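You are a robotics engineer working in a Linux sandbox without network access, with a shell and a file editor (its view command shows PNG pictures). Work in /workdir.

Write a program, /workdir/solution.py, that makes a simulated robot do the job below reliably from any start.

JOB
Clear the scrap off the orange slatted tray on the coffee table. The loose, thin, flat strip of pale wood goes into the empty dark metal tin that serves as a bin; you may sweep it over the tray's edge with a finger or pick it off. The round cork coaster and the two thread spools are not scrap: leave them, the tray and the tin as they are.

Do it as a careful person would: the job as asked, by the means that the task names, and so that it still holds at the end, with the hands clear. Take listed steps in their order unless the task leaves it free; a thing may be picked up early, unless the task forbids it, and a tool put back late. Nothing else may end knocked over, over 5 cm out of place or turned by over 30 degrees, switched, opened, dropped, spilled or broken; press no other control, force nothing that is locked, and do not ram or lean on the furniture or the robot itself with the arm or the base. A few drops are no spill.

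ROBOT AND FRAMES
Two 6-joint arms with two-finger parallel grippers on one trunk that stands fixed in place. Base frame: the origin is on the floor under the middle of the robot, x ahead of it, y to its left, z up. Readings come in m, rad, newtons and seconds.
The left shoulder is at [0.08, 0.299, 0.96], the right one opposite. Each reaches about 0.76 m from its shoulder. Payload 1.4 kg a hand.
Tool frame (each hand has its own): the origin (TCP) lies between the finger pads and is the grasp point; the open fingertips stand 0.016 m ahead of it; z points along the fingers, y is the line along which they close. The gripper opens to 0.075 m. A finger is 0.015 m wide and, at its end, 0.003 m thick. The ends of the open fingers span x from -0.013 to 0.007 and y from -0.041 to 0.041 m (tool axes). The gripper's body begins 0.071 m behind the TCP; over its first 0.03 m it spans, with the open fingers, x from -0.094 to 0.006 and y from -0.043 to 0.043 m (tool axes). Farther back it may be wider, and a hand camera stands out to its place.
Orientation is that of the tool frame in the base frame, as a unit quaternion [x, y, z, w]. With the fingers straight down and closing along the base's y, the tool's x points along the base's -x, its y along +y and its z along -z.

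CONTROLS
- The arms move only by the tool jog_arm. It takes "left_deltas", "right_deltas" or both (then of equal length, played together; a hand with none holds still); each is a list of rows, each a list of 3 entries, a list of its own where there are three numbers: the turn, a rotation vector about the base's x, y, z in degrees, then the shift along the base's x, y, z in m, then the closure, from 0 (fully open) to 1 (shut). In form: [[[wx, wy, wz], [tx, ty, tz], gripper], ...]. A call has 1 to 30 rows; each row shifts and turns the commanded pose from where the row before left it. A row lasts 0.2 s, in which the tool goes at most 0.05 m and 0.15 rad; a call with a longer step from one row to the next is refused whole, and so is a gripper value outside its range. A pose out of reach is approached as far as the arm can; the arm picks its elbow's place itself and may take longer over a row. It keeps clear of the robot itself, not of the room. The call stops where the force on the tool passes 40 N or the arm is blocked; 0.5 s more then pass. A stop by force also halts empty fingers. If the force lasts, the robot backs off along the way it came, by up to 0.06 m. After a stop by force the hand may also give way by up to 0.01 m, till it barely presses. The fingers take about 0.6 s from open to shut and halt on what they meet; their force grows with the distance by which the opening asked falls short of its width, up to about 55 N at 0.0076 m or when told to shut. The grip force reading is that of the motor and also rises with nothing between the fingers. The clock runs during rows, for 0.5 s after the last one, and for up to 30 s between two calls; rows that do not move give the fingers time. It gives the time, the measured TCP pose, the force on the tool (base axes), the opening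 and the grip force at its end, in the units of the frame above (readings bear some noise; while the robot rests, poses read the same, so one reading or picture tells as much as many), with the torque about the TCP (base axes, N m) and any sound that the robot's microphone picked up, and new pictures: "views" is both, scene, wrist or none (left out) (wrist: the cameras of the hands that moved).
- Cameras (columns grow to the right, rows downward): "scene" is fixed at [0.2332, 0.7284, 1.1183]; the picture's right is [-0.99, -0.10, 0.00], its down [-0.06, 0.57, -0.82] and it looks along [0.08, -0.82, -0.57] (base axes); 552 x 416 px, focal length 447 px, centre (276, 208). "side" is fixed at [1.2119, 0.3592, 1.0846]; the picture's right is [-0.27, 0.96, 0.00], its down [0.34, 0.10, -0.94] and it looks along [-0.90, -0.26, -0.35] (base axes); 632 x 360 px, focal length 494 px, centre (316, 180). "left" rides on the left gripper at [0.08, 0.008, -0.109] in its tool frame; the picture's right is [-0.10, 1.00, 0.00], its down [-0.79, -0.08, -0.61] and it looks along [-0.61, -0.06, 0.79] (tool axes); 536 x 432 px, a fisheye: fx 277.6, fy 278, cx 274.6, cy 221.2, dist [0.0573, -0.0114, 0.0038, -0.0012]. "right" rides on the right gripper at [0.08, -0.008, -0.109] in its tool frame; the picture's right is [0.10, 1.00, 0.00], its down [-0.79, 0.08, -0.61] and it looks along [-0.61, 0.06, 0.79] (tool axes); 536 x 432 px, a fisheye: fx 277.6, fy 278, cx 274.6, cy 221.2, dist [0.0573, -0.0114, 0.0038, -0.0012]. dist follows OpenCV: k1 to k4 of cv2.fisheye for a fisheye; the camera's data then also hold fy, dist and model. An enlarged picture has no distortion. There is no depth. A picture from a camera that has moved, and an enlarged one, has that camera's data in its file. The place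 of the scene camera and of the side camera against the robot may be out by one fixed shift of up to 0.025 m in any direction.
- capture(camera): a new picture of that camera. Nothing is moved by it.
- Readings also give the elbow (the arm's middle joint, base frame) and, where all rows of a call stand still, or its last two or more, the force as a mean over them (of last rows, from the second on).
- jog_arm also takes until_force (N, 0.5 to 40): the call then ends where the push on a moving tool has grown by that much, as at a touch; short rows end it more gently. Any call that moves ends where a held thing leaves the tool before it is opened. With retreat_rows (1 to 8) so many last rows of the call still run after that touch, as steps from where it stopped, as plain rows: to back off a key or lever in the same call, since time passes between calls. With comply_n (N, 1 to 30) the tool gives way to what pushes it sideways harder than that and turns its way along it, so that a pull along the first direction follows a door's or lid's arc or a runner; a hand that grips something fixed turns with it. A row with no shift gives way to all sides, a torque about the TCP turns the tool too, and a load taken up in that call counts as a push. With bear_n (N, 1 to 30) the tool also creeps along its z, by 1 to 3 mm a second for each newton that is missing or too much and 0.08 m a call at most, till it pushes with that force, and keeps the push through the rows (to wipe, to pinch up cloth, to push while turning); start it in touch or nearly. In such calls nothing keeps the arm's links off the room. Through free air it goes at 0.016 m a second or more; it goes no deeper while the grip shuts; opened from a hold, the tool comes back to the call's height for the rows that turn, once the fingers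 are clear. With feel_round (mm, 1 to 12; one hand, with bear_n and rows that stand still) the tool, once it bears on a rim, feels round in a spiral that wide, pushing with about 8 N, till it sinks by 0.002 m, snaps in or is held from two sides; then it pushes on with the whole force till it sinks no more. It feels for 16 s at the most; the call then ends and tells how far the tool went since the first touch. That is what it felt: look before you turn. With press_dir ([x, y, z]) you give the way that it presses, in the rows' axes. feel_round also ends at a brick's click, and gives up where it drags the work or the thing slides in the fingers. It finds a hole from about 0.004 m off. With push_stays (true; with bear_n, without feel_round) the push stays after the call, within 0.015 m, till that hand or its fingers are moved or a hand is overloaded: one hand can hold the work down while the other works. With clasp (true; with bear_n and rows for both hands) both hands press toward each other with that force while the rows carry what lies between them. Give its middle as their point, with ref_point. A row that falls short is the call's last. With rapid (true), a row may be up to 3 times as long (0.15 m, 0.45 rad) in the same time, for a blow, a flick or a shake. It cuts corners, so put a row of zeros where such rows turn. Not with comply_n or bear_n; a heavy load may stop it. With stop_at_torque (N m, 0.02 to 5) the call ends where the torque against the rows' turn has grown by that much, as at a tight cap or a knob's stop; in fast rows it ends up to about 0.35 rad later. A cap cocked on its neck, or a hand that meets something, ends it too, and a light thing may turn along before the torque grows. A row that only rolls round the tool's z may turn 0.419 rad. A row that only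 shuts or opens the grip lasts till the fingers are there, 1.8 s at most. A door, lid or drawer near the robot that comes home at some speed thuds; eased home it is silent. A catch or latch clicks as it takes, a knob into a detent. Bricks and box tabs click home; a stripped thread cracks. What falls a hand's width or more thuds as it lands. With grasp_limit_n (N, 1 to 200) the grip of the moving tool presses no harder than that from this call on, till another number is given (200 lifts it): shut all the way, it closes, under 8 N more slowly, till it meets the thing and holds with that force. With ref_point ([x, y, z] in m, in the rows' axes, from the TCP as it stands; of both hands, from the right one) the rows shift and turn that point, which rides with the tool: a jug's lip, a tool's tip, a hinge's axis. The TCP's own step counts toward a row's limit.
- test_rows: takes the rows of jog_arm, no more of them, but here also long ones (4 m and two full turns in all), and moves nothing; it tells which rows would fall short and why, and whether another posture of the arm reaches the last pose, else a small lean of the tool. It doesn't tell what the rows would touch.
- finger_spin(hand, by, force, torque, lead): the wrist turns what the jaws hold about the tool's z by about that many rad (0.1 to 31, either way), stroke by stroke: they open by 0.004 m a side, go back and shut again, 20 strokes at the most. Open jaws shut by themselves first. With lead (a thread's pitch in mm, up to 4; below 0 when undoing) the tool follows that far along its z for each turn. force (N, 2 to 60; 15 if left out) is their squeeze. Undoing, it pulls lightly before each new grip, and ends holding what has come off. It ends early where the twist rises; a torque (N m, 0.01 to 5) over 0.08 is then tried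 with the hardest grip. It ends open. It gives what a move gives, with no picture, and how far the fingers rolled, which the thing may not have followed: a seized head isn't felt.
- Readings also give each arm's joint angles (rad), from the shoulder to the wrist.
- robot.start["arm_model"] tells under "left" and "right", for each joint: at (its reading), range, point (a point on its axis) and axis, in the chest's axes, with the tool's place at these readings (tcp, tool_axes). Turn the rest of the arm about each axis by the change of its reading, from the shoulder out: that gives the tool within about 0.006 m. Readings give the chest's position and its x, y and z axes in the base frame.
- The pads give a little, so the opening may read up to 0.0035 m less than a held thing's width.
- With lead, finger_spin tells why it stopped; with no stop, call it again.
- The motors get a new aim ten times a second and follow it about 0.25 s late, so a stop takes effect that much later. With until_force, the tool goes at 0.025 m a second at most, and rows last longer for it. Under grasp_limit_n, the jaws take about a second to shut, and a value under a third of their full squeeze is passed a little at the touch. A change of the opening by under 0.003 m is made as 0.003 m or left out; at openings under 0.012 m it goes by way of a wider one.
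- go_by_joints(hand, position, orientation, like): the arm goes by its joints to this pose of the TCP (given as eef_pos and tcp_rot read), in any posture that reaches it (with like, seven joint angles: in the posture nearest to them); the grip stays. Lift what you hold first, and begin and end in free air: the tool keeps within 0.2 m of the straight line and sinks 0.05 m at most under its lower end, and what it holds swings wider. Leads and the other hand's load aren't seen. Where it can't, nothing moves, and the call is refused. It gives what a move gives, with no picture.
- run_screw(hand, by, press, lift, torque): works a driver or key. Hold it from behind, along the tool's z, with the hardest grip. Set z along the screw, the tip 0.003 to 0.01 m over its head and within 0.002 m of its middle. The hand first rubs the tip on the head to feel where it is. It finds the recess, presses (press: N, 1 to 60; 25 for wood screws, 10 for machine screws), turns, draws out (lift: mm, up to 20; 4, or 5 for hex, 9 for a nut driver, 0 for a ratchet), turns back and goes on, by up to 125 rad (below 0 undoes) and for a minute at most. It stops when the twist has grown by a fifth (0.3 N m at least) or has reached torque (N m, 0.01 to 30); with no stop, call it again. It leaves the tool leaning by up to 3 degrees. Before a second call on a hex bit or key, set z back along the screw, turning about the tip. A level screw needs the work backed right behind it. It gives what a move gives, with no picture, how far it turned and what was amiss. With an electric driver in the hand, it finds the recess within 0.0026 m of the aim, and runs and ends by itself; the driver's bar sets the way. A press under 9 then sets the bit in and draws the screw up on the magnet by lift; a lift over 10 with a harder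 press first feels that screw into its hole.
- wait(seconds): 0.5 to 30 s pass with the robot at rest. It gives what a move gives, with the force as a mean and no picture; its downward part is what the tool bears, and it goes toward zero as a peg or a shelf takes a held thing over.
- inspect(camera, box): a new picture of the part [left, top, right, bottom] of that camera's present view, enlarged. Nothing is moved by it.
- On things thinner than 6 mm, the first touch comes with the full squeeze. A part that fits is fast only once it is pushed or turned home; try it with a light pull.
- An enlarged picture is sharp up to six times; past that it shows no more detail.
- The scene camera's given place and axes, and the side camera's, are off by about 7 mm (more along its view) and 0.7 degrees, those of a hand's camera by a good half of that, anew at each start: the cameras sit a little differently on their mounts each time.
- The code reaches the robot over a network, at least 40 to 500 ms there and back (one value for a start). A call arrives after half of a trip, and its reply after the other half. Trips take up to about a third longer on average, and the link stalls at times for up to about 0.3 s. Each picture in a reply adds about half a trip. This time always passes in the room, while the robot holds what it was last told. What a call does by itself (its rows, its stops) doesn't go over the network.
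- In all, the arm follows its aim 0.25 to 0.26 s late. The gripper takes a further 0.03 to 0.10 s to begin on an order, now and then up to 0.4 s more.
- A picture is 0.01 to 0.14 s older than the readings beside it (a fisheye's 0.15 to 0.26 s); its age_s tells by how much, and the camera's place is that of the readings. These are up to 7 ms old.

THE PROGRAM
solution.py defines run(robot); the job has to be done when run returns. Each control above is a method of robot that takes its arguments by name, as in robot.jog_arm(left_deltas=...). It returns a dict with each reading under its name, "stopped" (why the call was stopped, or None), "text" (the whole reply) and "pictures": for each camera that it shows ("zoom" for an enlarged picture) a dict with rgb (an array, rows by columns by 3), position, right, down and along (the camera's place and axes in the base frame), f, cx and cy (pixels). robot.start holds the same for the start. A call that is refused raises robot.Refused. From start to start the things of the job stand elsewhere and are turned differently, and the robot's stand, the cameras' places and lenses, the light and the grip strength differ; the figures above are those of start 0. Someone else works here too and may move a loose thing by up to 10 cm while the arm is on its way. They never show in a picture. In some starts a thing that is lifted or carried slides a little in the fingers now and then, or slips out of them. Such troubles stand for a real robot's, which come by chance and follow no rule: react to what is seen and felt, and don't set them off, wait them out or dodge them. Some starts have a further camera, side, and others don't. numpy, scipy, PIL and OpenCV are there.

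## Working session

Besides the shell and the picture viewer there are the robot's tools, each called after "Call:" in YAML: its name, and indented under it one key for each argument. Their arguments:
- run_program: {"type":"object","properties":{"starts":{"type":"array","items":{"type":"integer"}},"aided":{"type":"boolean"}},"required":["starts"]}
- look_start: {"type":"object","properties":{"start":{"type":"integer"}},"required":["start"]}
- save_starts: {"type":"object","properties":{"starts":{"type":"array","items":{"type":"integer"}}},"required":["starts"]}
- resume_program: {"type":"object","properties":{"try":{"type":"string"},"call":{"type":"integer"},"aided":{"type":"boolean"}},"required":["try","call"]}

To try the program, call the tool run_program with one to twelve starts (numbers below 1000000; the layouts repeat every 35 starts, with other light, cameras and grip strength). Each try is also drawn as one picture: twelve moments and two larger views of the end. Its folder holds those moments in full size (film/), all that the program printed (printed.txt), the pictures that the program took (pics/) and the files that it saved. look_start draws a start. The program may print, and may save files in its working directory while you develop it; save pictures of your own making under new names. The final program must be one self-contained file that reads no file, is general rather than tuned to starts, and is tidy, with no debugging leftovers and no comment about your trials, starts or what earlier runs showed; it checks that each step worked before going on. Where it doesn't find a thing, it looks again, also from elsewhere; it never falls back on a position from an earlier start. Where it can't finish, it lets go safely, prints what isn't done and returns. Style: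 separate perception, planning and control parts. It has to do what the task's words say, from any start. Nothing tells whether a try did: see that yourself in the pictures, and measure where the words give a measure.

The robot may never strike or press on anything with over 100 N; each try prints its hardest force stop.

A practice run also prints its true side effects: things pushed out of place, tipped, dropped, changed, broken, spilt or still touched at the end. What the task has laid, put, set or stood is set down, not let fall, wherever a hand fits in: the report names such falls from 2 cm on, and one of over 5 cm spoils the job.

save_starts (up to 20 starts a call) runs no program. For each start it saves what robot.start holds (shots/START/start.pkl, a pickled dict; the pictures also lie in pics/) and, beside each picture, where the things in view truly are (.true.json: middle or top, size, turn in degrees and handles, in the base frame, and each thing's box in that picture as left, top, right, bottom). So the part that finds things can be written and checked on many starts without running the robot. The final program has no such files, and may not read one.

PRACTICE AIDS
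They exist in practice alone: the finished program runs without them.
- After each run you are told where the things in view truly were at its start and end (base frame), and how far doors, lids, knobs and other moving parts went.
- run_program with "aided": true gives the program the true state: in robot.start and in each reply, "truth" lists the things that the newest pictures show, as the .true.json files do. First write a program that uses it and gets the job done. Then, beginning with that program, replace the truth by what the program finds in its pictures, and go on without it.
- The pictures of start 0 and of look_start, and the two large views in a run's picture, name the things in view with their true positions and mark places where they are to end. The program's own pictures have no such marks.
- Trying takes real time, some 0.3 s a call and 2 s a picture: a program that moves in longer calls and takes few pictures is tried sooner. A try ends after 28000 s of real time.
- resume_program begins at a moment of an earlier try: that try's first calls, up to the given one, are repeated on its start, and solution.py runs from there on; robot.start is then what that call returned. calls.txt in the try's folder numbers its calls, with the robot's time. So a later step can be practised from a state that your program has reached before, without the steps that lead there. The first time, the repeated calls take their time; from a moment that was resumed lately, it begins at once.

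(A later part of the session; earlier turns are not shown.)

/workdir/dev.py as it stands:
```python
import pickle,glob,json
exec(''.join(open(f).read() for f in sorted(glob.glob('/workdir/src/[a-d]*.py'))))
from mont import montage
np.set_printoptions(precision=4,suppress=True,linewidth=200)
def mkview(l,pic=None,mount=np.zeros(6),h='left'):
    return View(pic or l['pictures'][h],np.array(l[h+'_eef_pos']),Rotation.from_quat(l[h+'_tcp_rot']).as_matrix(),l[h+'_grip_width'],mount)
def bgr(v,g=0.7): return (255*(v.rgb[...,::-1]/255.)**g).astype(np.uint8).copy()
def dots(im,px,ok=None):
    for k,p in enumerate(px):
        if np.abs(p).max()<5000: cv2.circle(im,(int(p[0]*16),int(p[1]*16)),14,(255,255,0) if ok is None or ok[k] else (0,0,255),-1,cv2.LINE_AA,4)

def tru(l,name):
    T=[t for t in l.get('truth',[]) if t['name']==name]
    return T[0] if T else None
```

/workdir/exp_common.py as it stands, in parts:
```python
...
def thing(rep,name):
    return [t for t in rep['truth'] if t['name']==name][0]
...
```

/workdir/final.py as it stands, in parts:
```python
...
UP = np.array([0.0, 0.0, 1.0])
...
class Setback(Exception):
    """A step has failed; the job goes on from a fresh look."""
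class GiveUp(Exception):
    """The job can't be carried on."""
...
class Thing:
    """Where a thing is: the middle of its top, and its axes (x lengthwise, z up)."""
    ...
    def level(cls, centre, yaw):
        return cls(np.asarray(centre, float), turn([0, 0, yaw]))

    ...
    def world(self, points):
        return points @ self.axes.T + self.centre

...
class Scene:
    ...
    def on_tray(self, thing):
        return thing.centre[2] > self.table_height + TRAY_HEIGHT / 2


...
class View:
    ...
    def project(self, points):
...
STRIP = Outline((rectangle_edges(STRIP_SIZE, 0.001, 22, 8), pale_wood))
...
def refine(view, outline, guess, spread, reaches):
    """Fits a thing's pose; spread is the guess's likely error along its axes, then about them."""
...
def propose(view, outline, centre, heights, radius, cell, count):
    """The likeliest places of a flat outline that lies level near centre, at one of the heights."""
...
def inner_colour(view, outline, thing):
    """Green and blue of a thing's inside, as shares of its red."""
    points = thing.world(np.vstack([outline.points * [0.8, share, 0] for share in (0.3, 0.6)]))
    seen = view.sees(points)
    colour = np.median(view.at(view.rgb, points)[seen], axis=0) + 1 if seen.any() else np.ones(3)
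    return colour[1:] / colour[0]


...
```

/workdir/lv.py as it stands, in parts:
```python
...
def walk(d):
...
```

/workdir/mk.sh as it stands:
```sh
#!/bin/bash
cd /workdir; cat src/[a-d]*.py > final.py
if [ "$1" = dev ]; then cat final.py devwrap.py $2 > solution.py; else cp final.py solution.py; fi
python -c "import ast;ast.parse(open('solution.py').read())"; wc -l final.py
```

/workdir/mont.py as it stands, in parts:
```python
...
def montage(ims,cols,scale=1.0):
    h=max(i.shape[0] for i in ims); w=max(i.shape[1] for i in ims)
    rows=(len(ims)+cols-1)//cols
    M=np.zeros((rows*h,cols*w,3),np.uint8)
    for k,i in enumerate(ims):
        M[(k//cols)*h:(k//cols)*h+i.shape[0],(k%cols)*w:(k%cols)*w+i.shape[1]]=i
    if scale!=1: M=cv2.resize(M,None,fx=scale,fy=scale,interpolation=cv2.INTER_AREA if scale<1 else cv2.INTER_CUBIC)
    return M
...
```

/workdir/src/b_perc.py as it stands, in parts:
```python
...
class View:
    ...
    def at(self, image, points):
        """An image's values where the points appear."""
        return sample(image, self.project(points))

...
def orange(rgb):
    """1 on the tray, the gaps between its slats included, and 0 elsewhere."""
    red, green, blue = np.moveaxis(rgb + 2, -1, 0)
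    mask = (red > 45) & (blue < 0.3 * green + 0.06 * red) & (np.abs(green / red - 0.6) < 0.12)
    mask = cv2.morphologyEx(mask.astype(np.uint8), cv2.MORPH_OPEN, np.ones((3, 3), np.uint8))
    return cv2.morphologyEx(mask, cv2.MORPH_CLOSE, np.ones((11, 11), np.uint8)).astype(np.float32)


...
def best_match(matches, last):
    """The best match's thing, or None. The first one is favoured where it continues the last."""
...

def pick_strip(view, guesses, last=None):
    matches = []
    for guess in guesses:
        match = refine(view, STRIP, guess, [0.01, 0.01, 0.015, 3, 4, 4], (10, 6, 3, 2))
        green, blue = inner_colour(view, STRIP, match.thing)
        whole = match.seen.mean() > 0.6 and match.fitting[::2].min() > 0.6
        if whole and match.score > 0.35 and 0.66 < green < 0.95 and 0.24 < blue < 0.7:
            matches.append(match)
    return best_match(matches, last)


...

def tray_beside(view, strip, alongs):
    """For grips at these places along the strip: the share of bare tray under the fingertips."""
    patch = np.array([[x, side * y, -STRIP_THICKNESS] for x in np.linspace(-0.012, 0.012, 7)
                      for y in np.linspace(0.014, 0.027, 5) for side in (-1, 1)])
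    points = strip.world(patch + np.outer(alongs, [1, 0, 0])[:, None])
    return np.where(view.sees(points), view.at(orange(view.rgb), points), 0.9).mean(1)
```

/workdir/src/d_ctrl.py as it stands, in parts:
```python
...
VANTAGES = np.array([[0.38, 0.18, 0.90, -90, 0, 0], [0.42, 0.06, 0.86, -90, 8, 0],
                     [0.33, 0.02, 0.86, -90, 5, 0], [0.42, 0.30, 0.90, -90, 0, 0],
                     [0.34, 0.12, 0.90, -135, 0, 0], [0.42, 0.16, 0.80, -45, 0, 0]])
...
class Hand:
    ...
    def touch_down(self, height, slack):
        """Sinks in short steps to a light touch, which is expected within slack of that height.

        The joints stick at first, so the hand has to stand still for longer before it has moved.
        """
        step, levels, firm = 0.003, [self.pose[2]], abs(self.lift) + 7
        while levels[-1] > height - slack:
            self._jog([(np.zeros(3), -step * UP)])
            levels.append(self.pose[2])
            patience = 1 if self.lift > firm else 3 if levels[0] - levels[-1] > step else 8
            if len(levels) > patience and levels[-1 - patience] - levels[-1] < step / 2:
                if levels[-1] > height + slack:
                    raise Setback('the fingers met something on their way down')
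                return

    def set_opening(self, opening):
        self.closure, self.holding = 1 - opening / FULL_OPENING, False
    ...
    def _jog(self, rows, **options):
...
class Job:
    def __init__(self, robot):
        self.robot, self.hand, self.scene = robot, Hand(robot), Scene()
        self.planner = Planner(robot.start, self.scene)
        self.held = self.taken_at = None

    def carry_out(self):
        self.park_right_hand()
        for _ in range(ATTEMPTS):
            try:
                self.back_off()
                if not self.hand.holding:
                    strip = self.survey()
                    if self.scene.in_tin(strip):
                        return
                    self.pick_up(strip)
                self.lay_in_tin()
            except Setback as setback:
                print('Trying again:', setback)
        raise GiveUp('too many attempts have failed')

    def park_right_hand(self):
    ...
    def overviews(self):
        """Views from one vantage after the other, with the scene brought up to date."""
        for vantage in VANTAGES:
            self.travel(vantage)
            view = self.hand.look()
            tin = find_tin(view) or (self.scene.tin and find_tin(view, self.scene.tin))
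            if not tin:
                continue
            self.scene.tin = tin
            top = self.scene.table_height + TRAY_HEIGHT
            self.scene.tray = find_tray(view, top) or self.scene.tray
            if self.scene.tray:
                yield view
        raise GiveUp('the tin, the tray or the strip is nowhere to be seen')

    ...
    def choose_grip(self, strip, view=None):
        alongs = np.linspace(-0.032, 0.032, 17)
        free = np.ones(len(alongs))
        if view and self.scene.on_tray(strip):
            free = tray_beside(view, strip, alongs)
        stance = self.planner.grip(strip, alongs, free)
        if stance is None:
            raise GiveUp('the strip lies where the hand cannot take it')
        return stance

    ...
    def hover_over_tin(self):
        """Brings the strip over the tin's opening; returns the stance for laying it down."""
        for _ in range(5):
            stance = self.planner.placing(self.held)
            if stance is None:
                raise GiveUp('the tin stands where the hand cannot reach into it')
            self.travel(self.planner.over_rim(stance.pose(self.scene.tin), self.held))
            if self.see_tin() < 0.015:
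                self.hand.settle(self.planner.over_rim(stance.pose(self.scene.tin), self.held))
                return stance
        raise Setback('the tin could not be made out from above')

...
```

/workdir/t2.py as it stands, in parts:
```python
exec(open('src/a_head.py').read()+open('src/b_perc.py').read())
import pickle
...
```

View /workdir/v/a.png

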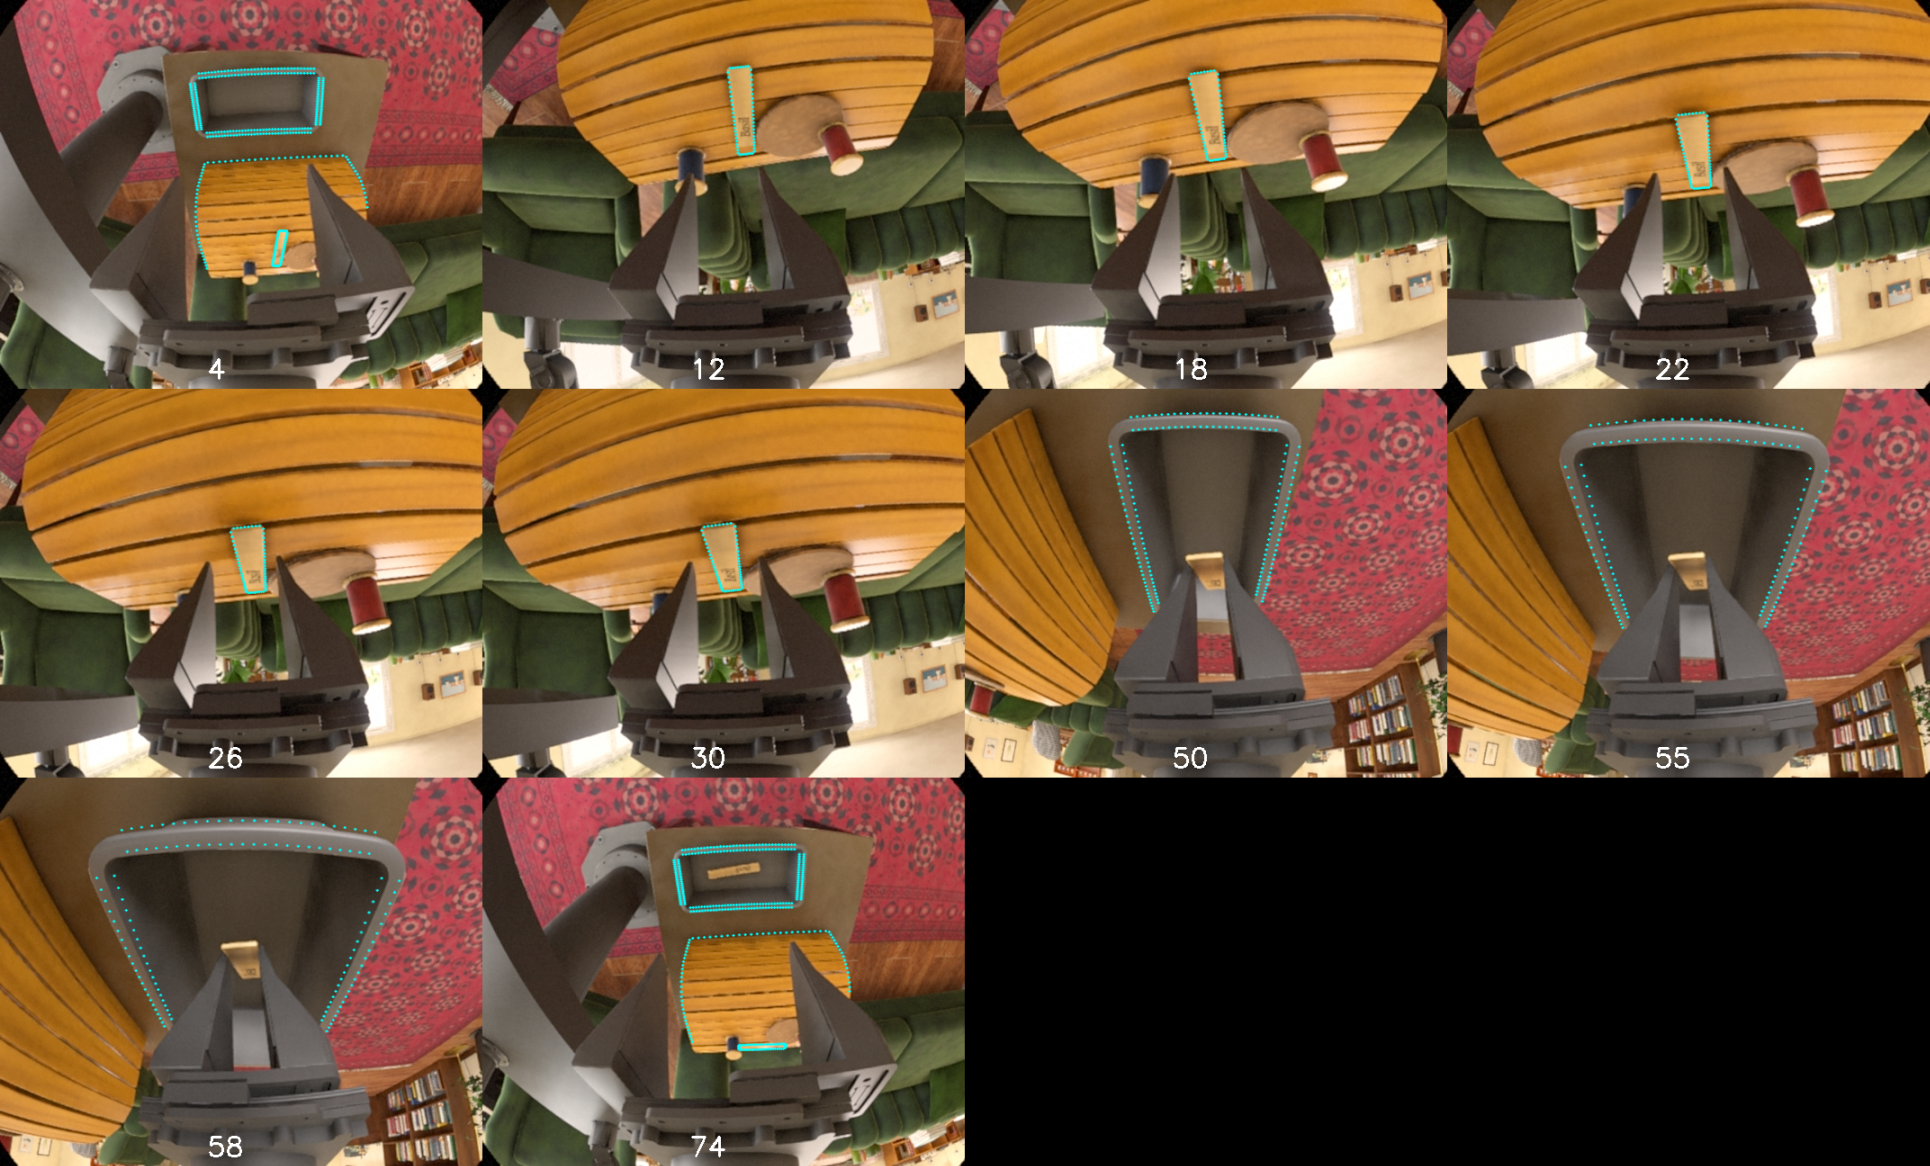

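```bash
cd /workdir && cat > ed.py <<'EOF'
def edit(p,pairs):
    s=open('/workdir/src/'+p).read()
    for a,b in pairs:
        assert s.count(a)==1,(a,s.count(a)); s=s.replace(a,b)
    open('/workdir/src/'+p,'w').write(s)
def between(p,a,b,new):
    s=open('/workdir/src/'+p).read(); i=s.index(a); j=s.index(b,i) if b else len(s)
    open('/workdir/src/'+p,'w').write(s[:i]+new+s[j:])
EOF
cat > t14.py <<'EOF'
from lv import *
import os,sys,time
for d in sorted(os.listdir('runs')):
    if d[:3] not in sys.argv[1].split(','): continue
    sc=Scene()
    for i,n,x,v in walk(d):
        if n=='find_tin' and x: sc.tin=Thing(**x)
        if n=='find_tray' and x: sc.tray=Thing(**x)
        if n=='find_strip':
            T=[t for t in v.truth if t['name']=='plant label']; t0=time.process_time(); out=[]
            slack=np.array([-0.015, 0.005, 0.025]); between=(sc.tray.centre+sc.tin.centre)/2
            for c,h,r in [(sc.tray.centre,sc.tray.centre[2],.2),(sc.tin.centre,sc.table_height,.1),(between,sc.table_height,.35)]:
                for g in propose(v,STRIP,c,h+slack,r,.002,6):
                    m=refine(v,STRIP,g,[0.01,0.01,0.015,3,4,4],(10,6,3,2)); gr,bl=inner_colour(v,STRIP,m.thing)
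                    if m.seen.mean()>.6 and m.fitting[::2].min()>.6 and m.score>.35 and .66<gr<.95 and .24<bl<.7:
                        out.append((round(float(m.score),2),int(np.linalg.norm(m.thing.centre-T[0]['centre'])*1e3) if T else -1,m.fitting.round(1).tolist(),round(float(gr),2),round(float(bl),2)))
            out.sort(reverse=True); good=[o for o in out if o[1]<50]; bad=[o for o in out if o[1]>=50]
            print(d,i,'good',good[:1],'bad',bad[:2],'%.1f'%(time.process_time()-t0))
EOF
python t14.py 006,008
```

```text
006_start0 7 good [(0.91, 26, [0.9, 1.0, 0.9, 1.0], 0.71, 0.32)] bad [] 3.3
006_start0 83 good [(1.0, 22, [1.0, 1.0, 1.0, 1.0], 0.7, 0.32)] bad [] 3.3
006_start16 7 good [(1.0, 34, [1.0, 1.0, 1.0, 1.0], 0.78, 0.43)] bad [] 3.4
006_start16 49 good [(0.96, 25, [1.0, 1.0, 1.0, 1.0], 0.77, 0.4)] bad [] 3.3
006_start2 7 good [(0.64, 30, [0.9, 1.0, 1.0, 1.0], 0.75, 0.39)] bad [(0.64, 53, [1.0, 1.0, 1.0, 1.0], 0.75, 0.4)] 3.4
006_start3 7 good [(0.93, 43, [0.9, 1.0, 1.0, 1.0], 0.71, 0.32)] bad [] 3.4
008_start14 7 good [(0.98, 35, [1.0, 1.0, 1.0, 1.0], 0.76, 0.39)] bad [(0.79, 327, [0.7, 0.9, 1.0, 1.0], 0.77, 0.39)] 3.3
008_start14 77 good [(1.0, 43, [1.0, 1.0, 1.0, 1.0], 0.7, 0.3)] bad [] 3.2
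008_start16 7 good [(0.98, 38, [1.0, 1.0, 1.0, 1.0], 0.79, 0.45)] bad [] 3.3
008_start16 80 good [(1.0, 25, [1.0, 1.0, 1.0, 1.0], 0.74, 0.37)] bad [] 3.2
008_start17 7 good [(0.93, 24, [0.9, 1.0, 1.0, 1.0], 0.75, 0.38)] bad [] 3.3
008_start17 76 good [(1.0, 18, [1.0, 1.0, 1.0, 1.0], 0.71, 0.33)] bad [] 3.3
008_start2 7 good [(0.66, 27, [1.0, 1.0, 1.0, 1.0], 0.75, 0.39)] bad [] 3.4
008_start2 88 good [(1.0, 11, [1.0, 1.0, 1.0, 1.0], 0.7, 0.34)] bad [] 3.3
008_start25 7 good [(0.96, 38, [1.0, 1.0, 1.0, 1.0], 0.7, 0.35)] bad [] 3.3
008_start25 77 good [(1.0, 21, [1.0, 1.0, 1.0, 1.0], 0.68, 0.32)] bad [(0.7, 393, [1.0, 0.5, 0.9, 1.0], 0.68, 0.37), (0.54, 382, [1.0, 0.3, 0.8, 1.0], 0.68, 0.36)] 3.3
008_start3 7 good [(0.93, 45, [0.9, 1.0, 1.0, 1.0], 0.71, 0.32)] bad [(0.43, 265, [0.7, 0.6, 1.0, 0.5], 0.86, 0.69)] 3.3
008_start3 78 good [(1.0, 19, [1.0, 1.0, 1.0, 1.0], 0.68, 0.27)] bad [(0.37, 113, [0.8, 0.6, 0.9, 0.4], 0.86, 0.68), (0.37, 102, [0.7, 0.5, 1.0, 0.5], 0.86, 0.69)] 3.2
```

```bash
cd /workdir && cat > t15.py <<'EOF'
from lv import *
ims=[]
for d,k in(('008_start14',7),('008_start3',7),('008_start2',7),('008_start25',77)):
    sc=Scene()
    for i,n,x,v in walk(d):
        if n=='find_tin' and x: sc.tin=Thing(**x)
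        if n=='find_tray' and x: sc.tray=Thing(**x)
        if i==k:
            im=cv2.resize(bgr(v,.9),None,fx=2,fy=2,interpolation=cv2.INTER_CUBIC)
            slack=np.array([-0.015, 0.005, 0.025]); between=(sc.tray.centre+sc.tin.centre)/2
            for c,h,r in [(sc.tray.centre,sc.tray.centre[2],.2),(sc.tin.centre,sc.table_height,.1),(between,sc.table_height,.35)]:
                for g in propose(v,STRIP,c,h+slack,r,.002,6):
                    m=refine(v,STRIP,g,[0.01,0.01,0.015,3,4,4],(10,6,3,2))
                    if m.score>.4:
                        px=v.project(m.thing.world(STRIP.points))*2+.5; dots(im,px); cv2.putText(im,'%.2f'%m.score,tuple(px[0].astype(int).tolist()),0,.5,(255,255,255),1)
            ims.append(im[100:760,150:900])
cv2.imwrite('v/a.png',montage(ims,2,1.2))
EOF
python t15.py
```

```text
(no output)
```

View /workdir/v/a.png

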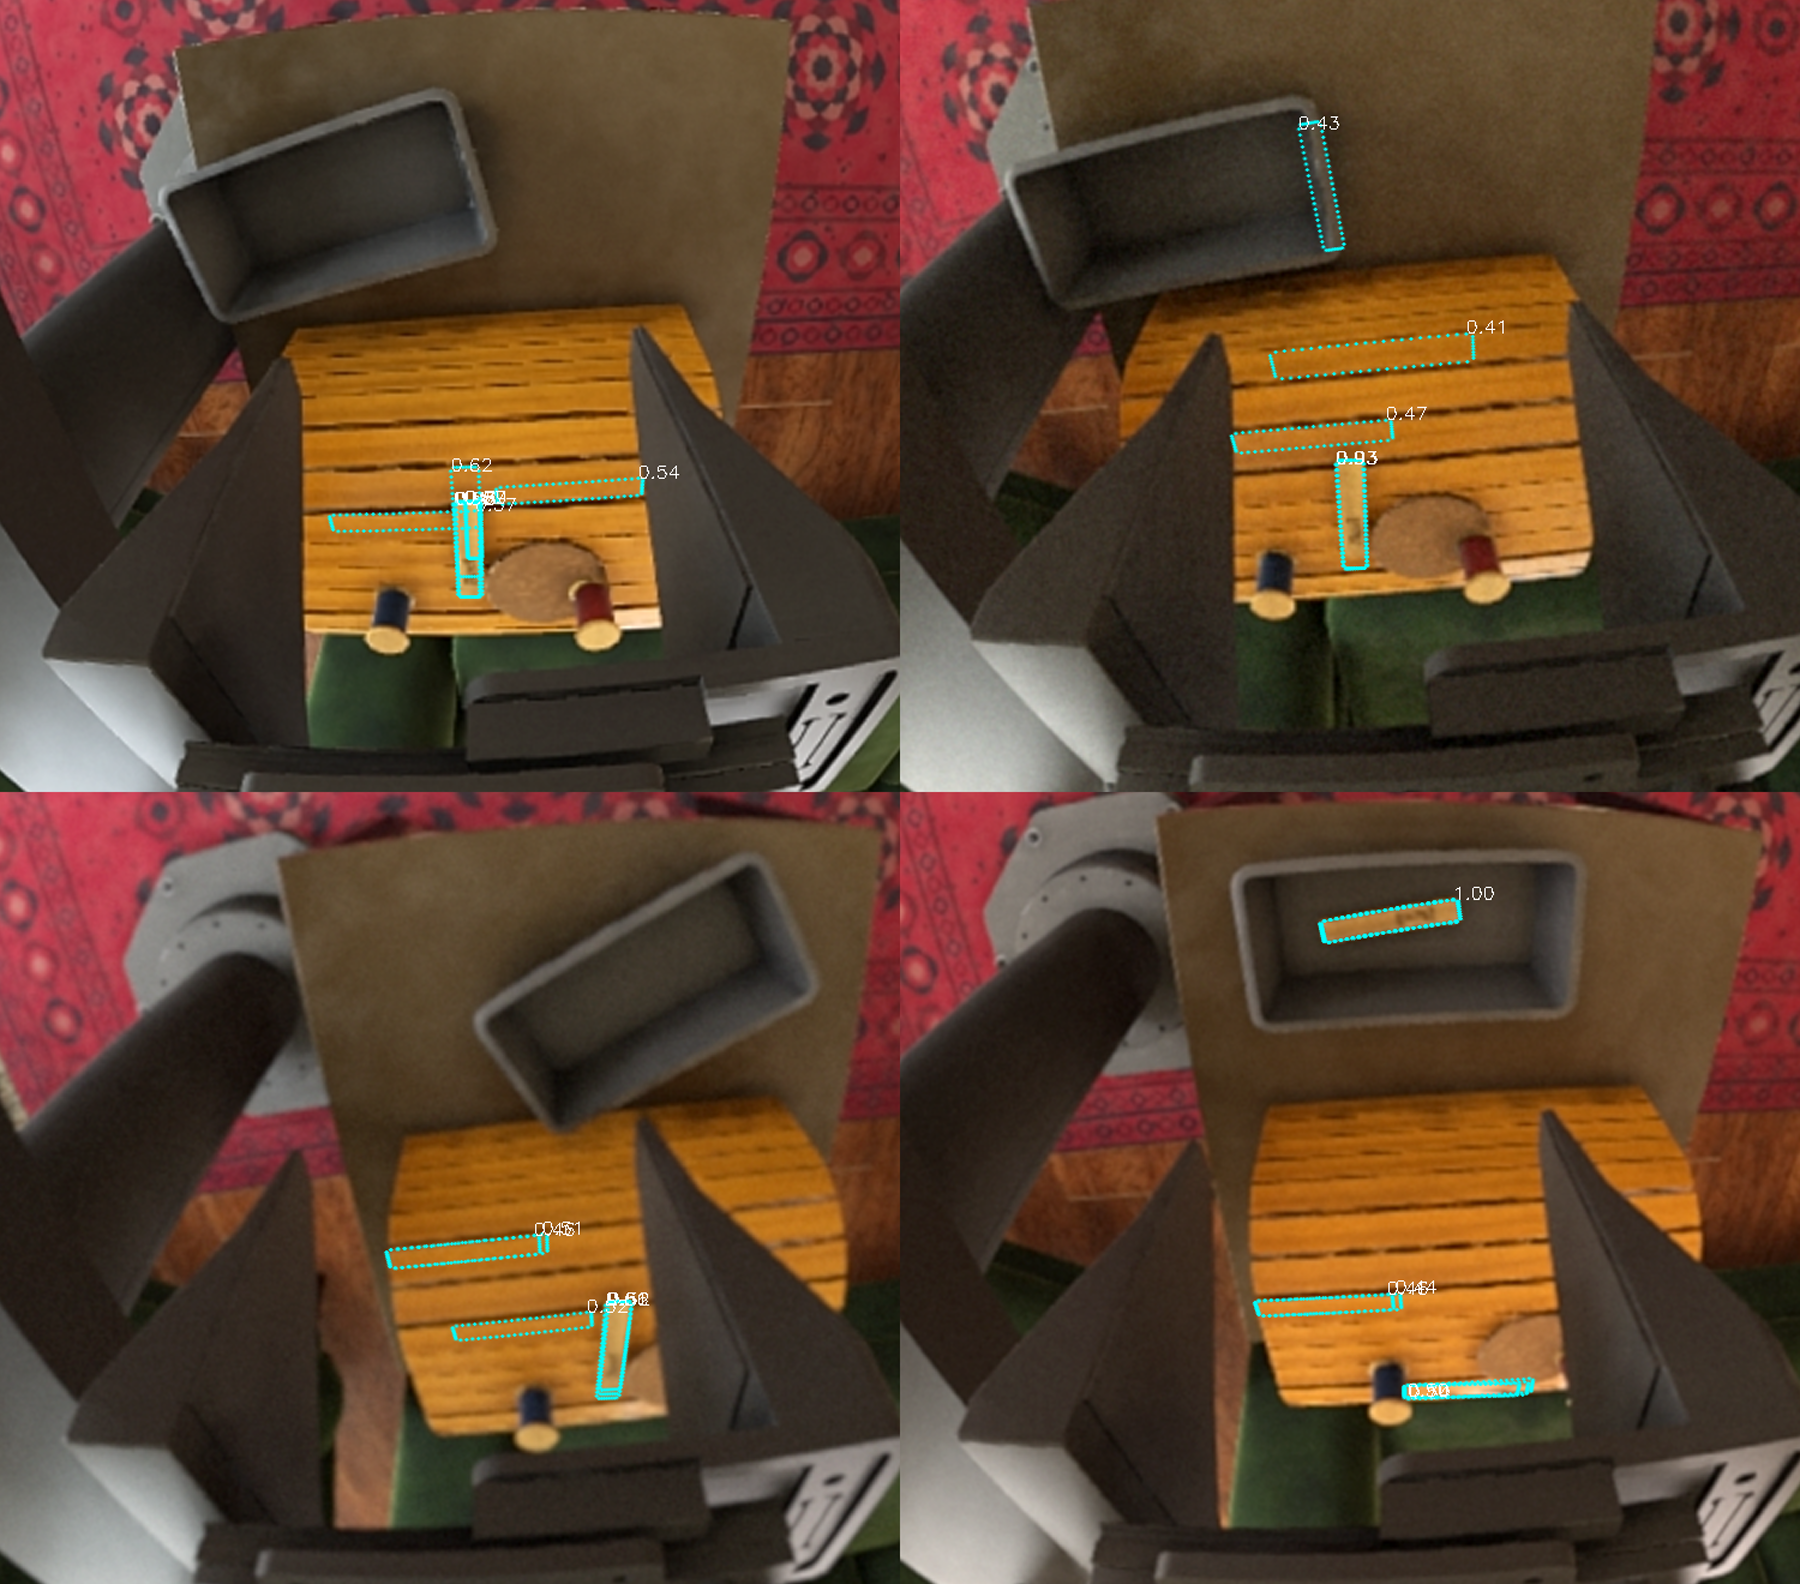

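```bash
cd /workdir && python - <<'EOF'
from ed import *
between('b_perc.py','def pick_strip','def tray_beside','''def strip_matches(view, guesses):
    """Those fits from the guesses that have the strip's shape and colour."""
    matches = []
    for guess in guesses:
        match = refine(view, STRIP, guess, [0.01, 0.01, 0.015, 3, 4, 4], (10, 6, 3, 2))
        green, blue = inner_colour(view, STRIP, match.thing)
        whole = match.seen.mean() > 0.6 and match.fitting[::2].min() > 0.6
        if whole and match.score > 0.35 and 0.62 < green < 0.95 and 0.2 < blue < 0.64:
            matches.append(match)
    return matches


def follow_strip(view, last):
    """The strip, at or near where it was last."""
    heights = last.centre[2] + np.array([-0.012, 0, 0.012])
    guesses = propose(view, STRIP, last.centre, heights, 0.13, 0.002, 4)
    return best_match(strip_matches(view, [Thing.level(last.centre, last.yaw)] + guesses), last)


def find_strip(view, scene):
    """The strip, wherever it lies: in the tin, on the tray or on the table."""
    def plausible(match):
        beside = view.at(orange(view.rgb), match.thing.world(STRIP.points * [1, 2.5, 1]))
        return match.fitting.min() > 0.72 and scene.on_tray(match.thing) == (beside.mean() > 0.6)

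    slack = np.array([-0.015, 0.005, 0.025])
    between = (scene.tray.centre + scene.tin.centre) / 2
    for centre, height, radius in [(scene.tin.centre, scene.table_height, 0.1),
                                   (scene.tray.centre, scene.tray.centre[2], 0.2),
                                   (between, scene.table_height, 0.35)]:
        guesses = propose(view, STRIP, centre, height + slack, radius, 0.002, 6)
        matches = [match for match in strip_matches(view, guesses) if plausible(match)]
        if matches:
            return best_match(matches, None)
    return None


''')
edit('d_ctrl.py',[('''                    raise Setback('the fingers met something on their way down')
                return
''','''                    raise Setback('the fingers met something on their way down')
                self._jog([(np.zeros(3), (min(patience, 4) * step + 0.002) * UP)])
                return
'''),
('''        The joints stick at first, so the hand has to stand still for longer before it has moved.
''','''        The joints stick at first, so the hand has to stand still for longer before it has moved.
        At the touch it takes its push back, and so rests there without scraping.
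'''),
("        for vantage in VANTAGES:\n","        for vantage in np.roll(VANTAGES, -self.setbacks, axis=0):\n"),
("        self.held = self.taken_at = None\n","        self.held = self.taken_at = None\n        self.setbacks = 0\n"),
("                print('Trying again:', setback)\n","                print('Trying again:', setback)\n                self.setbacks += 1\n"),
("raise GiveUp('the strip lies where the hand cannot take it')","raise Setback('the strip lies where the hand cannot take it')"),
("raise GiveUp('the tin stands where the hand cannot reach into it')","raise GiveUp('the tin stands where the hand cannot reach into it')"),
])
EOF
cat > t16.py <<'EOF'
from lv import *
import os,sys,time
for d in sorted(os.listdir('runs')):
    if d[:3] not in sys.argv[1].split(','): continue
    sc=Scene()
    for i,n,x,v in walk(d):
        if n=='find_tin' and x: sc.tin=Thing(**x)
        if n=='find_tray' and x: sc.tray=Thing(**x)
        if n=='find_strip':
            T=[t for t in v.truth if t['name']=='plant label']; r=find_strip(v,sc)
            print(d,i,r and ((r.centre-T[0]['centre'])*1e3).round(), r and view_b(v,r) if 0 else '', r and v.at(orange(v.rgb),r.world(STRIP.points*[1,2.5,1])).mean().round(2))
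EOF
python t16.py 006,008; ./mk.sh dev
```

```text
006_start0 7 [10.  1.  7.]  0.72
006_start0 83 [21.  9. -2.]  0.0
006_start16 7 [ 16. -11. -11.]  0.61
006_start16 49 None  None
006_start2 7 [15. 12. 23.]  0.71
006_start3 7 [-2. 10. 11.]  0.79
008_start14 7 [ 9. -3. 34.]  0.74
008_start14 77 [ 20. -34.  -7.]  0.0
008_start16 7 [ 8. 30. 23.]  0.65
008_start16 80 [ 4. 10. 13.]  0.0
008_start17 7 [8. 3. 8.]  0.64
008_start17 76 [17.  3.  0.]  0.0
008_start2 7 [15.  9. 20.]  0.71
008_start2 88 [ 6. -0.  8.]  0.0
008_start25 7 [-20.  12.   3.]  0.68
008_start25 77 [-17.  11.   6.]  0.0
008_start3 7 [-1. 12. 13.]  0.78
008_start3 78 [-9.  2.  7.]  0.0
1079 final.py
```

```bash
cd /workdir && python - <<'EOF'
from ed import *
edit('b_perc.py',[("return match.fitting.min() > 0.72 and scene.on_tray(match.thing) == (beside.mean() > 0.6)","return match.fitting.min() > 0.72 and (scene.on_tray(match.thing) or beside.mean() < 0.35)")])
EOF
./mk.sh dev
```

```text
1079 final.py
```

Call:
run_program:
  starts: [7,9,11,12,13,18,19,20,21,22,23,24]
  aided: true

```text
start 7: the program ran to its end; ended at 86 s after 55 calls; force stops 0; side effects: none; picture: runs/009_start7/film.png
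truly, at the start (base frame, m): plant label middle [0.338, -0.107, 0.675], turned 86.0 degrees; loaf tin middle [0.306, 0.105, 0.515], turned 179.0 degrees; thread spool middle [0.432, -0.15, 0.703], turned 90.0 degrees; cork coaster middle [0.395, -0.142, 0.677], turned 90.0 degrees; thread spool middle [0.27, -0.16, 0.696], turned 90.0 degrees; slatted sofa arm tray middle [0.35, -0.14, 0.577], turned -180.0 degrees
truly, at the end (base frame, m): plant label middle [0.286, 0.105, 0.485], turned 176.0 degrees; loaf tin middle [0.305, 0.103, 0.515], turned -180.0 degrees; thread spool middle [0.27, -0.16, 0.696], turned 90.0 degrees; thread spool middle [0.432, -0.15, 0.703], turned 90.0 degrees; cork coaster middle [0.395, -0.143, 0.677], turned 90.0 degrees; slatted sofa arm tray middle [0.35, -0.14, 0.577], turned -180.0 degrees
Done: the strip lies in the tin.

start 9: the program ran to its end; ended at 88 s after 51 calls; force stops 0; side effects: none; picture: runs/009_start9/film.png
truly, at the start (base frame, m): plant label middle [0.338, -0.107, 0.675], turned 86.0 degrees; loaf tin middle [0.273, 0.164, 0.515], turned -31.0 degrees; thread spool middle [0.27, -0.16, 0.696], turned 90.0 degrees; thread spool middle [0.432, -0.15, 0.703], turned 90.0 degrees; cork coaster middle [0.395, -0.142, 0.677], turned 90.0 degrees; slatted sofa arm tray middle [0.35, -0.14, 0.577], turned -180.0 degrees
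truly, at the end (base frame, m): plant label middle [0.259, 0.173, 0.485], turned 149.0 degrees; loaf tin middle [0.273, 0.164, 0.515], turned -31.0 degrees; thread spool middle [0.27, -0.16, 0.696], turned 90.0 degrees; thread spool middle [0.432, -0.15, 0.703], turned 90.0 degrees; cork coaster middle [0.395, -0.142, 0.677], turned 90.0 degrees; slatted sofa arm tray middle [0.35, -0.14, 0.577], turned -180.0 degrees
Done: the strip lies in the tin.

start 11: the program ran to its end; ended at 87 s after 55 calls; force stops 0; side effects: none; picture: runs/009_start11/film.png
truly, at the start (base frame, m): plant label middle [0.388, -0.057, 0.675], turned 86.0 degrees; loaf tin middle [0.458, 0.198, 0.515], turned -112.0 degrees; thread spool middle [0.32, -0.11, 0.696], turned 90.0 degrees; thread spool middle [0.482, -0.1, 0.703], turned 90.0 degrees; cork coaster middle [0.445, -0.092, 0.677], turned 90.0 degrees; slatted sofa arm tray middle [0.4, -0.09, 0.577], turned -180.0 degrees; coffee table middle [0.4, -0.005, 0.242], turned 87.0 degrees
truly, at the end (base frame, m): plant label middle [0.466, 0.217, 0.485], turned 68.0 degrees; loaf tin middle [0.46, 0.198, 0.515], turned -112.0 degrees; thread spool middle [0.482, -0.1, 0.703], turned 90.0 degrees; cork coaster middle [0.445, -0.093, 0.677], turned 90.0 degrees; thread spool middle [0.32, -0.11, 0.696], turned 90.0 degrees; slatted sofa arm tray middle [0.4, -0.09, 0.577], turned -180.0 degrees
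Done: the strip lies in the tin.

start 12: the program ran to its end; ended at 92 s after 54 calls; force stops 0; side effects: none; picture: runs/009_start12/film.png
truly, at the start (base frame, m): plant label middle [0.388, -0.107, 0.675], turned 86.0 degrees; loaf tin middle [0.327, 0.146, 0.515], turned -2.0 degrees; thread spool middle [0.32, -0.16, 0.696], turned 90.0 degrees; thread spool middle [0.482, -0.15, 0.703], turned 90.0 degrees; cork coaster middle [0.445, -0.142, 0.677], turned 90.0 degrees; slatted sofa arm tray middle [0.4, -0.14, 0.577], turned -180.0 degrees; coffee table middle [0.4, -0.055, 0.242], turned 87.0 degrees
truly, at the end (base frame, m): plant label middle [0.308, 0.144, 0.485], turned 178.0 degrees; loaf tin middle [0.325, 0.142, 0.515], turned 0.0 degrees; thread spool middle [0.32, -0.16, 0.696], turned 90.0 degrees; thread spool middle [0.482, -0.15, 0.703], turned 90.0 degrees; cork coaster middle [0.445, -0.143, 0.677], turned 90.0 degrees; slatted sofa arm tray middle [0.4, -0.14, 0.577], turned 180.0 degrees
Done: the strip lies in the tin.

start 13: the program ran to its end; ended at 86 s after 53 calls; force stops 0; side effects: none; picture: runs/009_start13/film.png
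truly, at the start (base frame, m): plant label middle [0.438, -0.057, 0.675], turned 86.0 degrees; loaf tin middle [0.424, 0.196, 0.515], turned 133.0 degrees; thread spool middle [0.37, -0.11, 0.696], turned 90.0 degrees; thread spool middle [0.532, -0.1, 0.703], turned 90.0 degrees; cork coaster middle [0.495, -0.092, 0.677], turned 90.0 degrees; slatted sofa arm tray middle [0.45, -0.09, 0.577], turned -180.0 degrees
truly, at the end (base frame, m): plant label middle [0.406, 0.209, 0.485], turned 134.0 degrees; loaf tin middle [0.421, 0.194, 0.515], turned 135.0 degrees; thread spool middle [0.37, -0.11, 0.696], turned 90.0 degrees; cork coaster middle [0.495, -0.093, 0.677], turned 90.0 degrees; thread spool middle [0.532, -0.1, 0.703], turned 90.0 degrees; slatted sofa arm tray middle [0.45, -0.09, 0.577], turned -180.0 degrees
Done: the strip lies in the tin.

start 18: the program ran to its end; ended at 88 s after 52 calls; force stops 0; side effects: none; picture: runs/009_start18/film.png
truly, at the start (base frame, m): plant label middle [0.388, -0.107, 0.675], turned 86.0 degrees; loaf tin middle [0.369, 0.131, 0.515], turned -18.0 degrees; thread spool middle [0.32, -0.16, 0.696], turned 90.0 degrees; thread spool middle [0.482, -0.15, 0.703], turned 90.0 degrees; cork coaster middle [0.445, -0.142, 0.677], turned 90.0 degrees; slatted sofa arm tray middle [0.4, -0.14, 0.577], turned -180.0 degrees
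truly, at the end (base frame, m): plant label middle [0.348, 0.135, 0.485], turned 161.0 degrees; loaf tin middle [0.368, 0.129, 0.515], turned -17.0 degrees; thread spool middle [0.32, -0.16, 0.696], turned 90.0 degrees; thread spool middle [0.482, -0.15, 0.703], turned 90.0 degrees; cork coaster middle [0.445, -0.143, 0.677], turned 90.0 degrees; slatted sofa arm tray middle [0.4, -0.14, 0.577], turned -180.0 degrees
Done: the strip lies in the tin.

start 19: the program ran to its end; ended at 98 s after 50 calls; force stops 0; side effects: none; picture: runs/009_start19/film.png
truly, at the start (base frame, m): plant label middle [0.338, -0.107, 0.675], turned 86.0 degrees; loaf tin middle [0.271, 0.146, 0.515], turned -155.0 degrees; thread spool middle [0.432, -0.15, 0.703], turned 90.0 degrees; cork coaster middle [0.395, -0.142, 0.677], turned 90.0 degrees; thread spool middle [0.27, -0.16, 0.696], turned 90.0 degrees; slatted sofa arm tray middle [0.35, -0.14, 0.577], turned -180.0 degrees; coffee table middle [0.35, -0.055, 0.242], turned 87.0 degrees
truly, at the end (base frame, m): plant label middle [0.253, 0.137, 0.485], turned -157.0 degrees; loaf tin middle [0.271, 0.143, 0.515], turned -154.0 degrees; thread spool middle [0.27, -0.16, 0.696], turned 90.0 degrees; thread spool middle [0.432, -0.15, 0.703], turned 90.0 degrees; cork coaster middle [0.395, -0.143, 0.677], turned 90.0 degrees; slatted sofa arm tray middle [0.35, -0.14, 0.577], turned -180.0 degrees
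Done: the strip lies in the tin.

start 20: the program ran to its end; ended at 79 s after 51 calls; force stops 0; side effects: none; picture: runs/009_start20/film.png
truly, at the start (base frame, m): plant label middle [0.338, -0.107, 0.675], turned 86.0 degrees; loaf tin middle [0.379, 0.144, 0.515], turned 175.0 degrees; thread spool middle [0.432, -0.15, 0.703], turned 90.0 degrees; cork coaster middle [0.395, -0.142, 0.677], turned 90.0 degrees; thread spool middle [0.27, -0.16, 0.696], turned 90.0 degrees; slatted sofa arm tray middle [0.35, -0.14, 0.577], turned -180.0 degrees; coffee table middle [0.35, -0.055, 0.242], turned 87.0 degrees
truly, at the end (base frame, m): plant label middle [0.364, 0.144, 0.485], turned 176.0 degrees; loaf tin middle [0.378, 0.14, 0.515], turned 177.0 degrees; thread spool middle [0.27, -0.16, 0.696], turned 90.0 degrees; thread spool middle [0.432, -0.15, 0.703], turned 90.0 degrees; cork coaster middle [0.395, -0.143, 0.677], turned 90.0 degrees; slatted sofa arm tray middle [0.35, -0.14, 0.577], turned -180.0 degrees
Done: the strip lies in the tin.

start 21: the program ran to its end; ended at 87 s after 53 calls; force stops 0; side effects: none; picture: runs/009_start21/film.png
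truly, at the start (base frame, m): plant label middle [0.438, -0.107, 0.675], turned 86.0 degrees; loaf tin middle [0.347, 0.162, 0.515], turned 42.0 degrees; thread spool middle [0.37, -0.16, 0.696], turned 90.0 degrees; cork coaster middle [0.495, -0.142, 0.677], turned 90.0 degrees; thread spool middle [0.532, -0.15, 0.703], turned 90.0 degrees; slatted sofa arm tray middle [0.45, -0.14, 0.577], turned -180.0 degrees; coffee table middle [0.45, -0.055, 0.242], turned 87.0 degrees
truly, at the end (base frame, m): plant label middle [0.337, 0.158, 0.485], turned -140.0 degrees; loaf tin middle [0.347, 0.161, 0.515], turned 43.0 degrees; thread spool middle [0.37, -0.16, 0.696], turned 90.0 degrees; cork coaster middle [0.495, -0.143, 0.677], turned 90.0 degrees; thread spool middle [0.532, -0.15, 0.703], turned 90.0 degrees
Done: the strip lies in the tin.

start 22: the program ran to its end; ended at 90 s after 52 calls; force stops 0; side effects: none; picture: runs/009_start22/film.png
truly, at the start (base frame, m): plant label middle [0.388, -0.107, 0.675], turned 86.0 degrees; loaf tin middle [0.333, 0.15, 0.515], turned -8.0 degrees; thread spool middle [0.32, -0.16, 0.696], turned 90.0 degrees; thread spool middle [0.482, -0.15, 0.703], turned 90.0 degrees; cork coaster middle [0.445, -0.142, 0.677], turned 90.0 degrees; slatted sofa arm tray middle [0.4, -0.14, 0.577], turned -180.0 degrees
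truly, at the end (base frame, m): plant label middle [0.32, 0.148, 0.485], turned 171.0 degrees; loaf tin middle [0.331, 0.147, 0.515], turned -7.0 degrees; thread spool middle [0.32, -0.16, 0.696], turned 90.0 degrees; thread spool middle [0.482, -0.15, 0.703], turned 90.0 degrees; cork coaster middle [0.445, -0.143, 0.677], turned 90.0 degrees; slatted sofa arm tray middle [0.4, -0.14, 0.577], turned -180.0 degrees
Done: the strip lies in the tin.

start 23: the program ran to its end; ended at 103 s after 52 calls; force stops 0; side effects: none; picture: runs/009_start23/film.png
truly, at the start (base frame, m): plant label middle [0.388, -0.107, 0.675], turned 86.0 degrees; loaf tin middle [0.328, 0.14, 0.515], turned -31.0 degrees; thread spool middle [0.32, -0.16, 0.696], turned 90.0 degrees; thread spool middle [0.482, -0.15, 0.703], turned 90.0 degrees; cork coaster middle [0.445, -0.142, 0.677], turned 90.0 degrees; slatted sofa arm tray middle [0.4, -0.14, 0.577], turned -180.0 degrees
truly, at the end (base frame, m): plant label middle [0.312, 0.147, 0.485], turned 148.0 degrees; loaf tin middle [0.326, 0.138, 0.515], turned -30.0 degrees; thread spool middle [0.32, -0.16, 0.696], turned 90.0 degrees; thread spool middle [0.482, -0.15, 0.703], turned 90.0 degrees; cork coaster middle [0.445, -0.143, 0.677], turned 90.0 degrees; slatted sofa arm tray middle [0.4, -0.14, 0.577], turned -180.0 degrees
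Done: the strip lies in the tin.

start 24: the program ran to its end; ended at 87 s after 52 calls; force stops 0; side effects: none; picture: runs/009_start24/film.png
truly, at the start (base frame, m): plant label middle [0.388, -0.057, 0.675], turned 86.0 degrees; loaf tin middle [0.374, 0.193, 0.515], turned 30.0 degrees; thread spool middle [0.32, -0.11, 0.696], turned 90.0 degrees; thread spool middle [0.482, -0.1, 0.703], turned 90.0 degrees; cork coaster middle [0.445, -0.092, 0.677], turned 90.0 degrees; slatted sofa arm tray middle [0.4, -0.09, 0.577], turned -180.0 degrees; coffee table middle [0.4, -0.005, 0.242], turned 87.0 degrees
truly, at the end (base frame, m): plant label middle [0.356, 0.184, 0.485], turned -151.0 degrees; loaf tin middle [0.374, 0.193, 0.515], turned 30.0 degrees; thread spool middle [0.482, -0.1, 0.703], turned 90.0 degrees; cork coaster middle [0.445, -0.093, 0.677], turned 90.0 degrees; thread spool middle [0.32, -0.11, 0.696], turned 90.0 degrees; slatted sofa arm tray middle [0.4, -0.09, 0.577], turned -180.0 degrees
Done: the strip lies in the tin.
```

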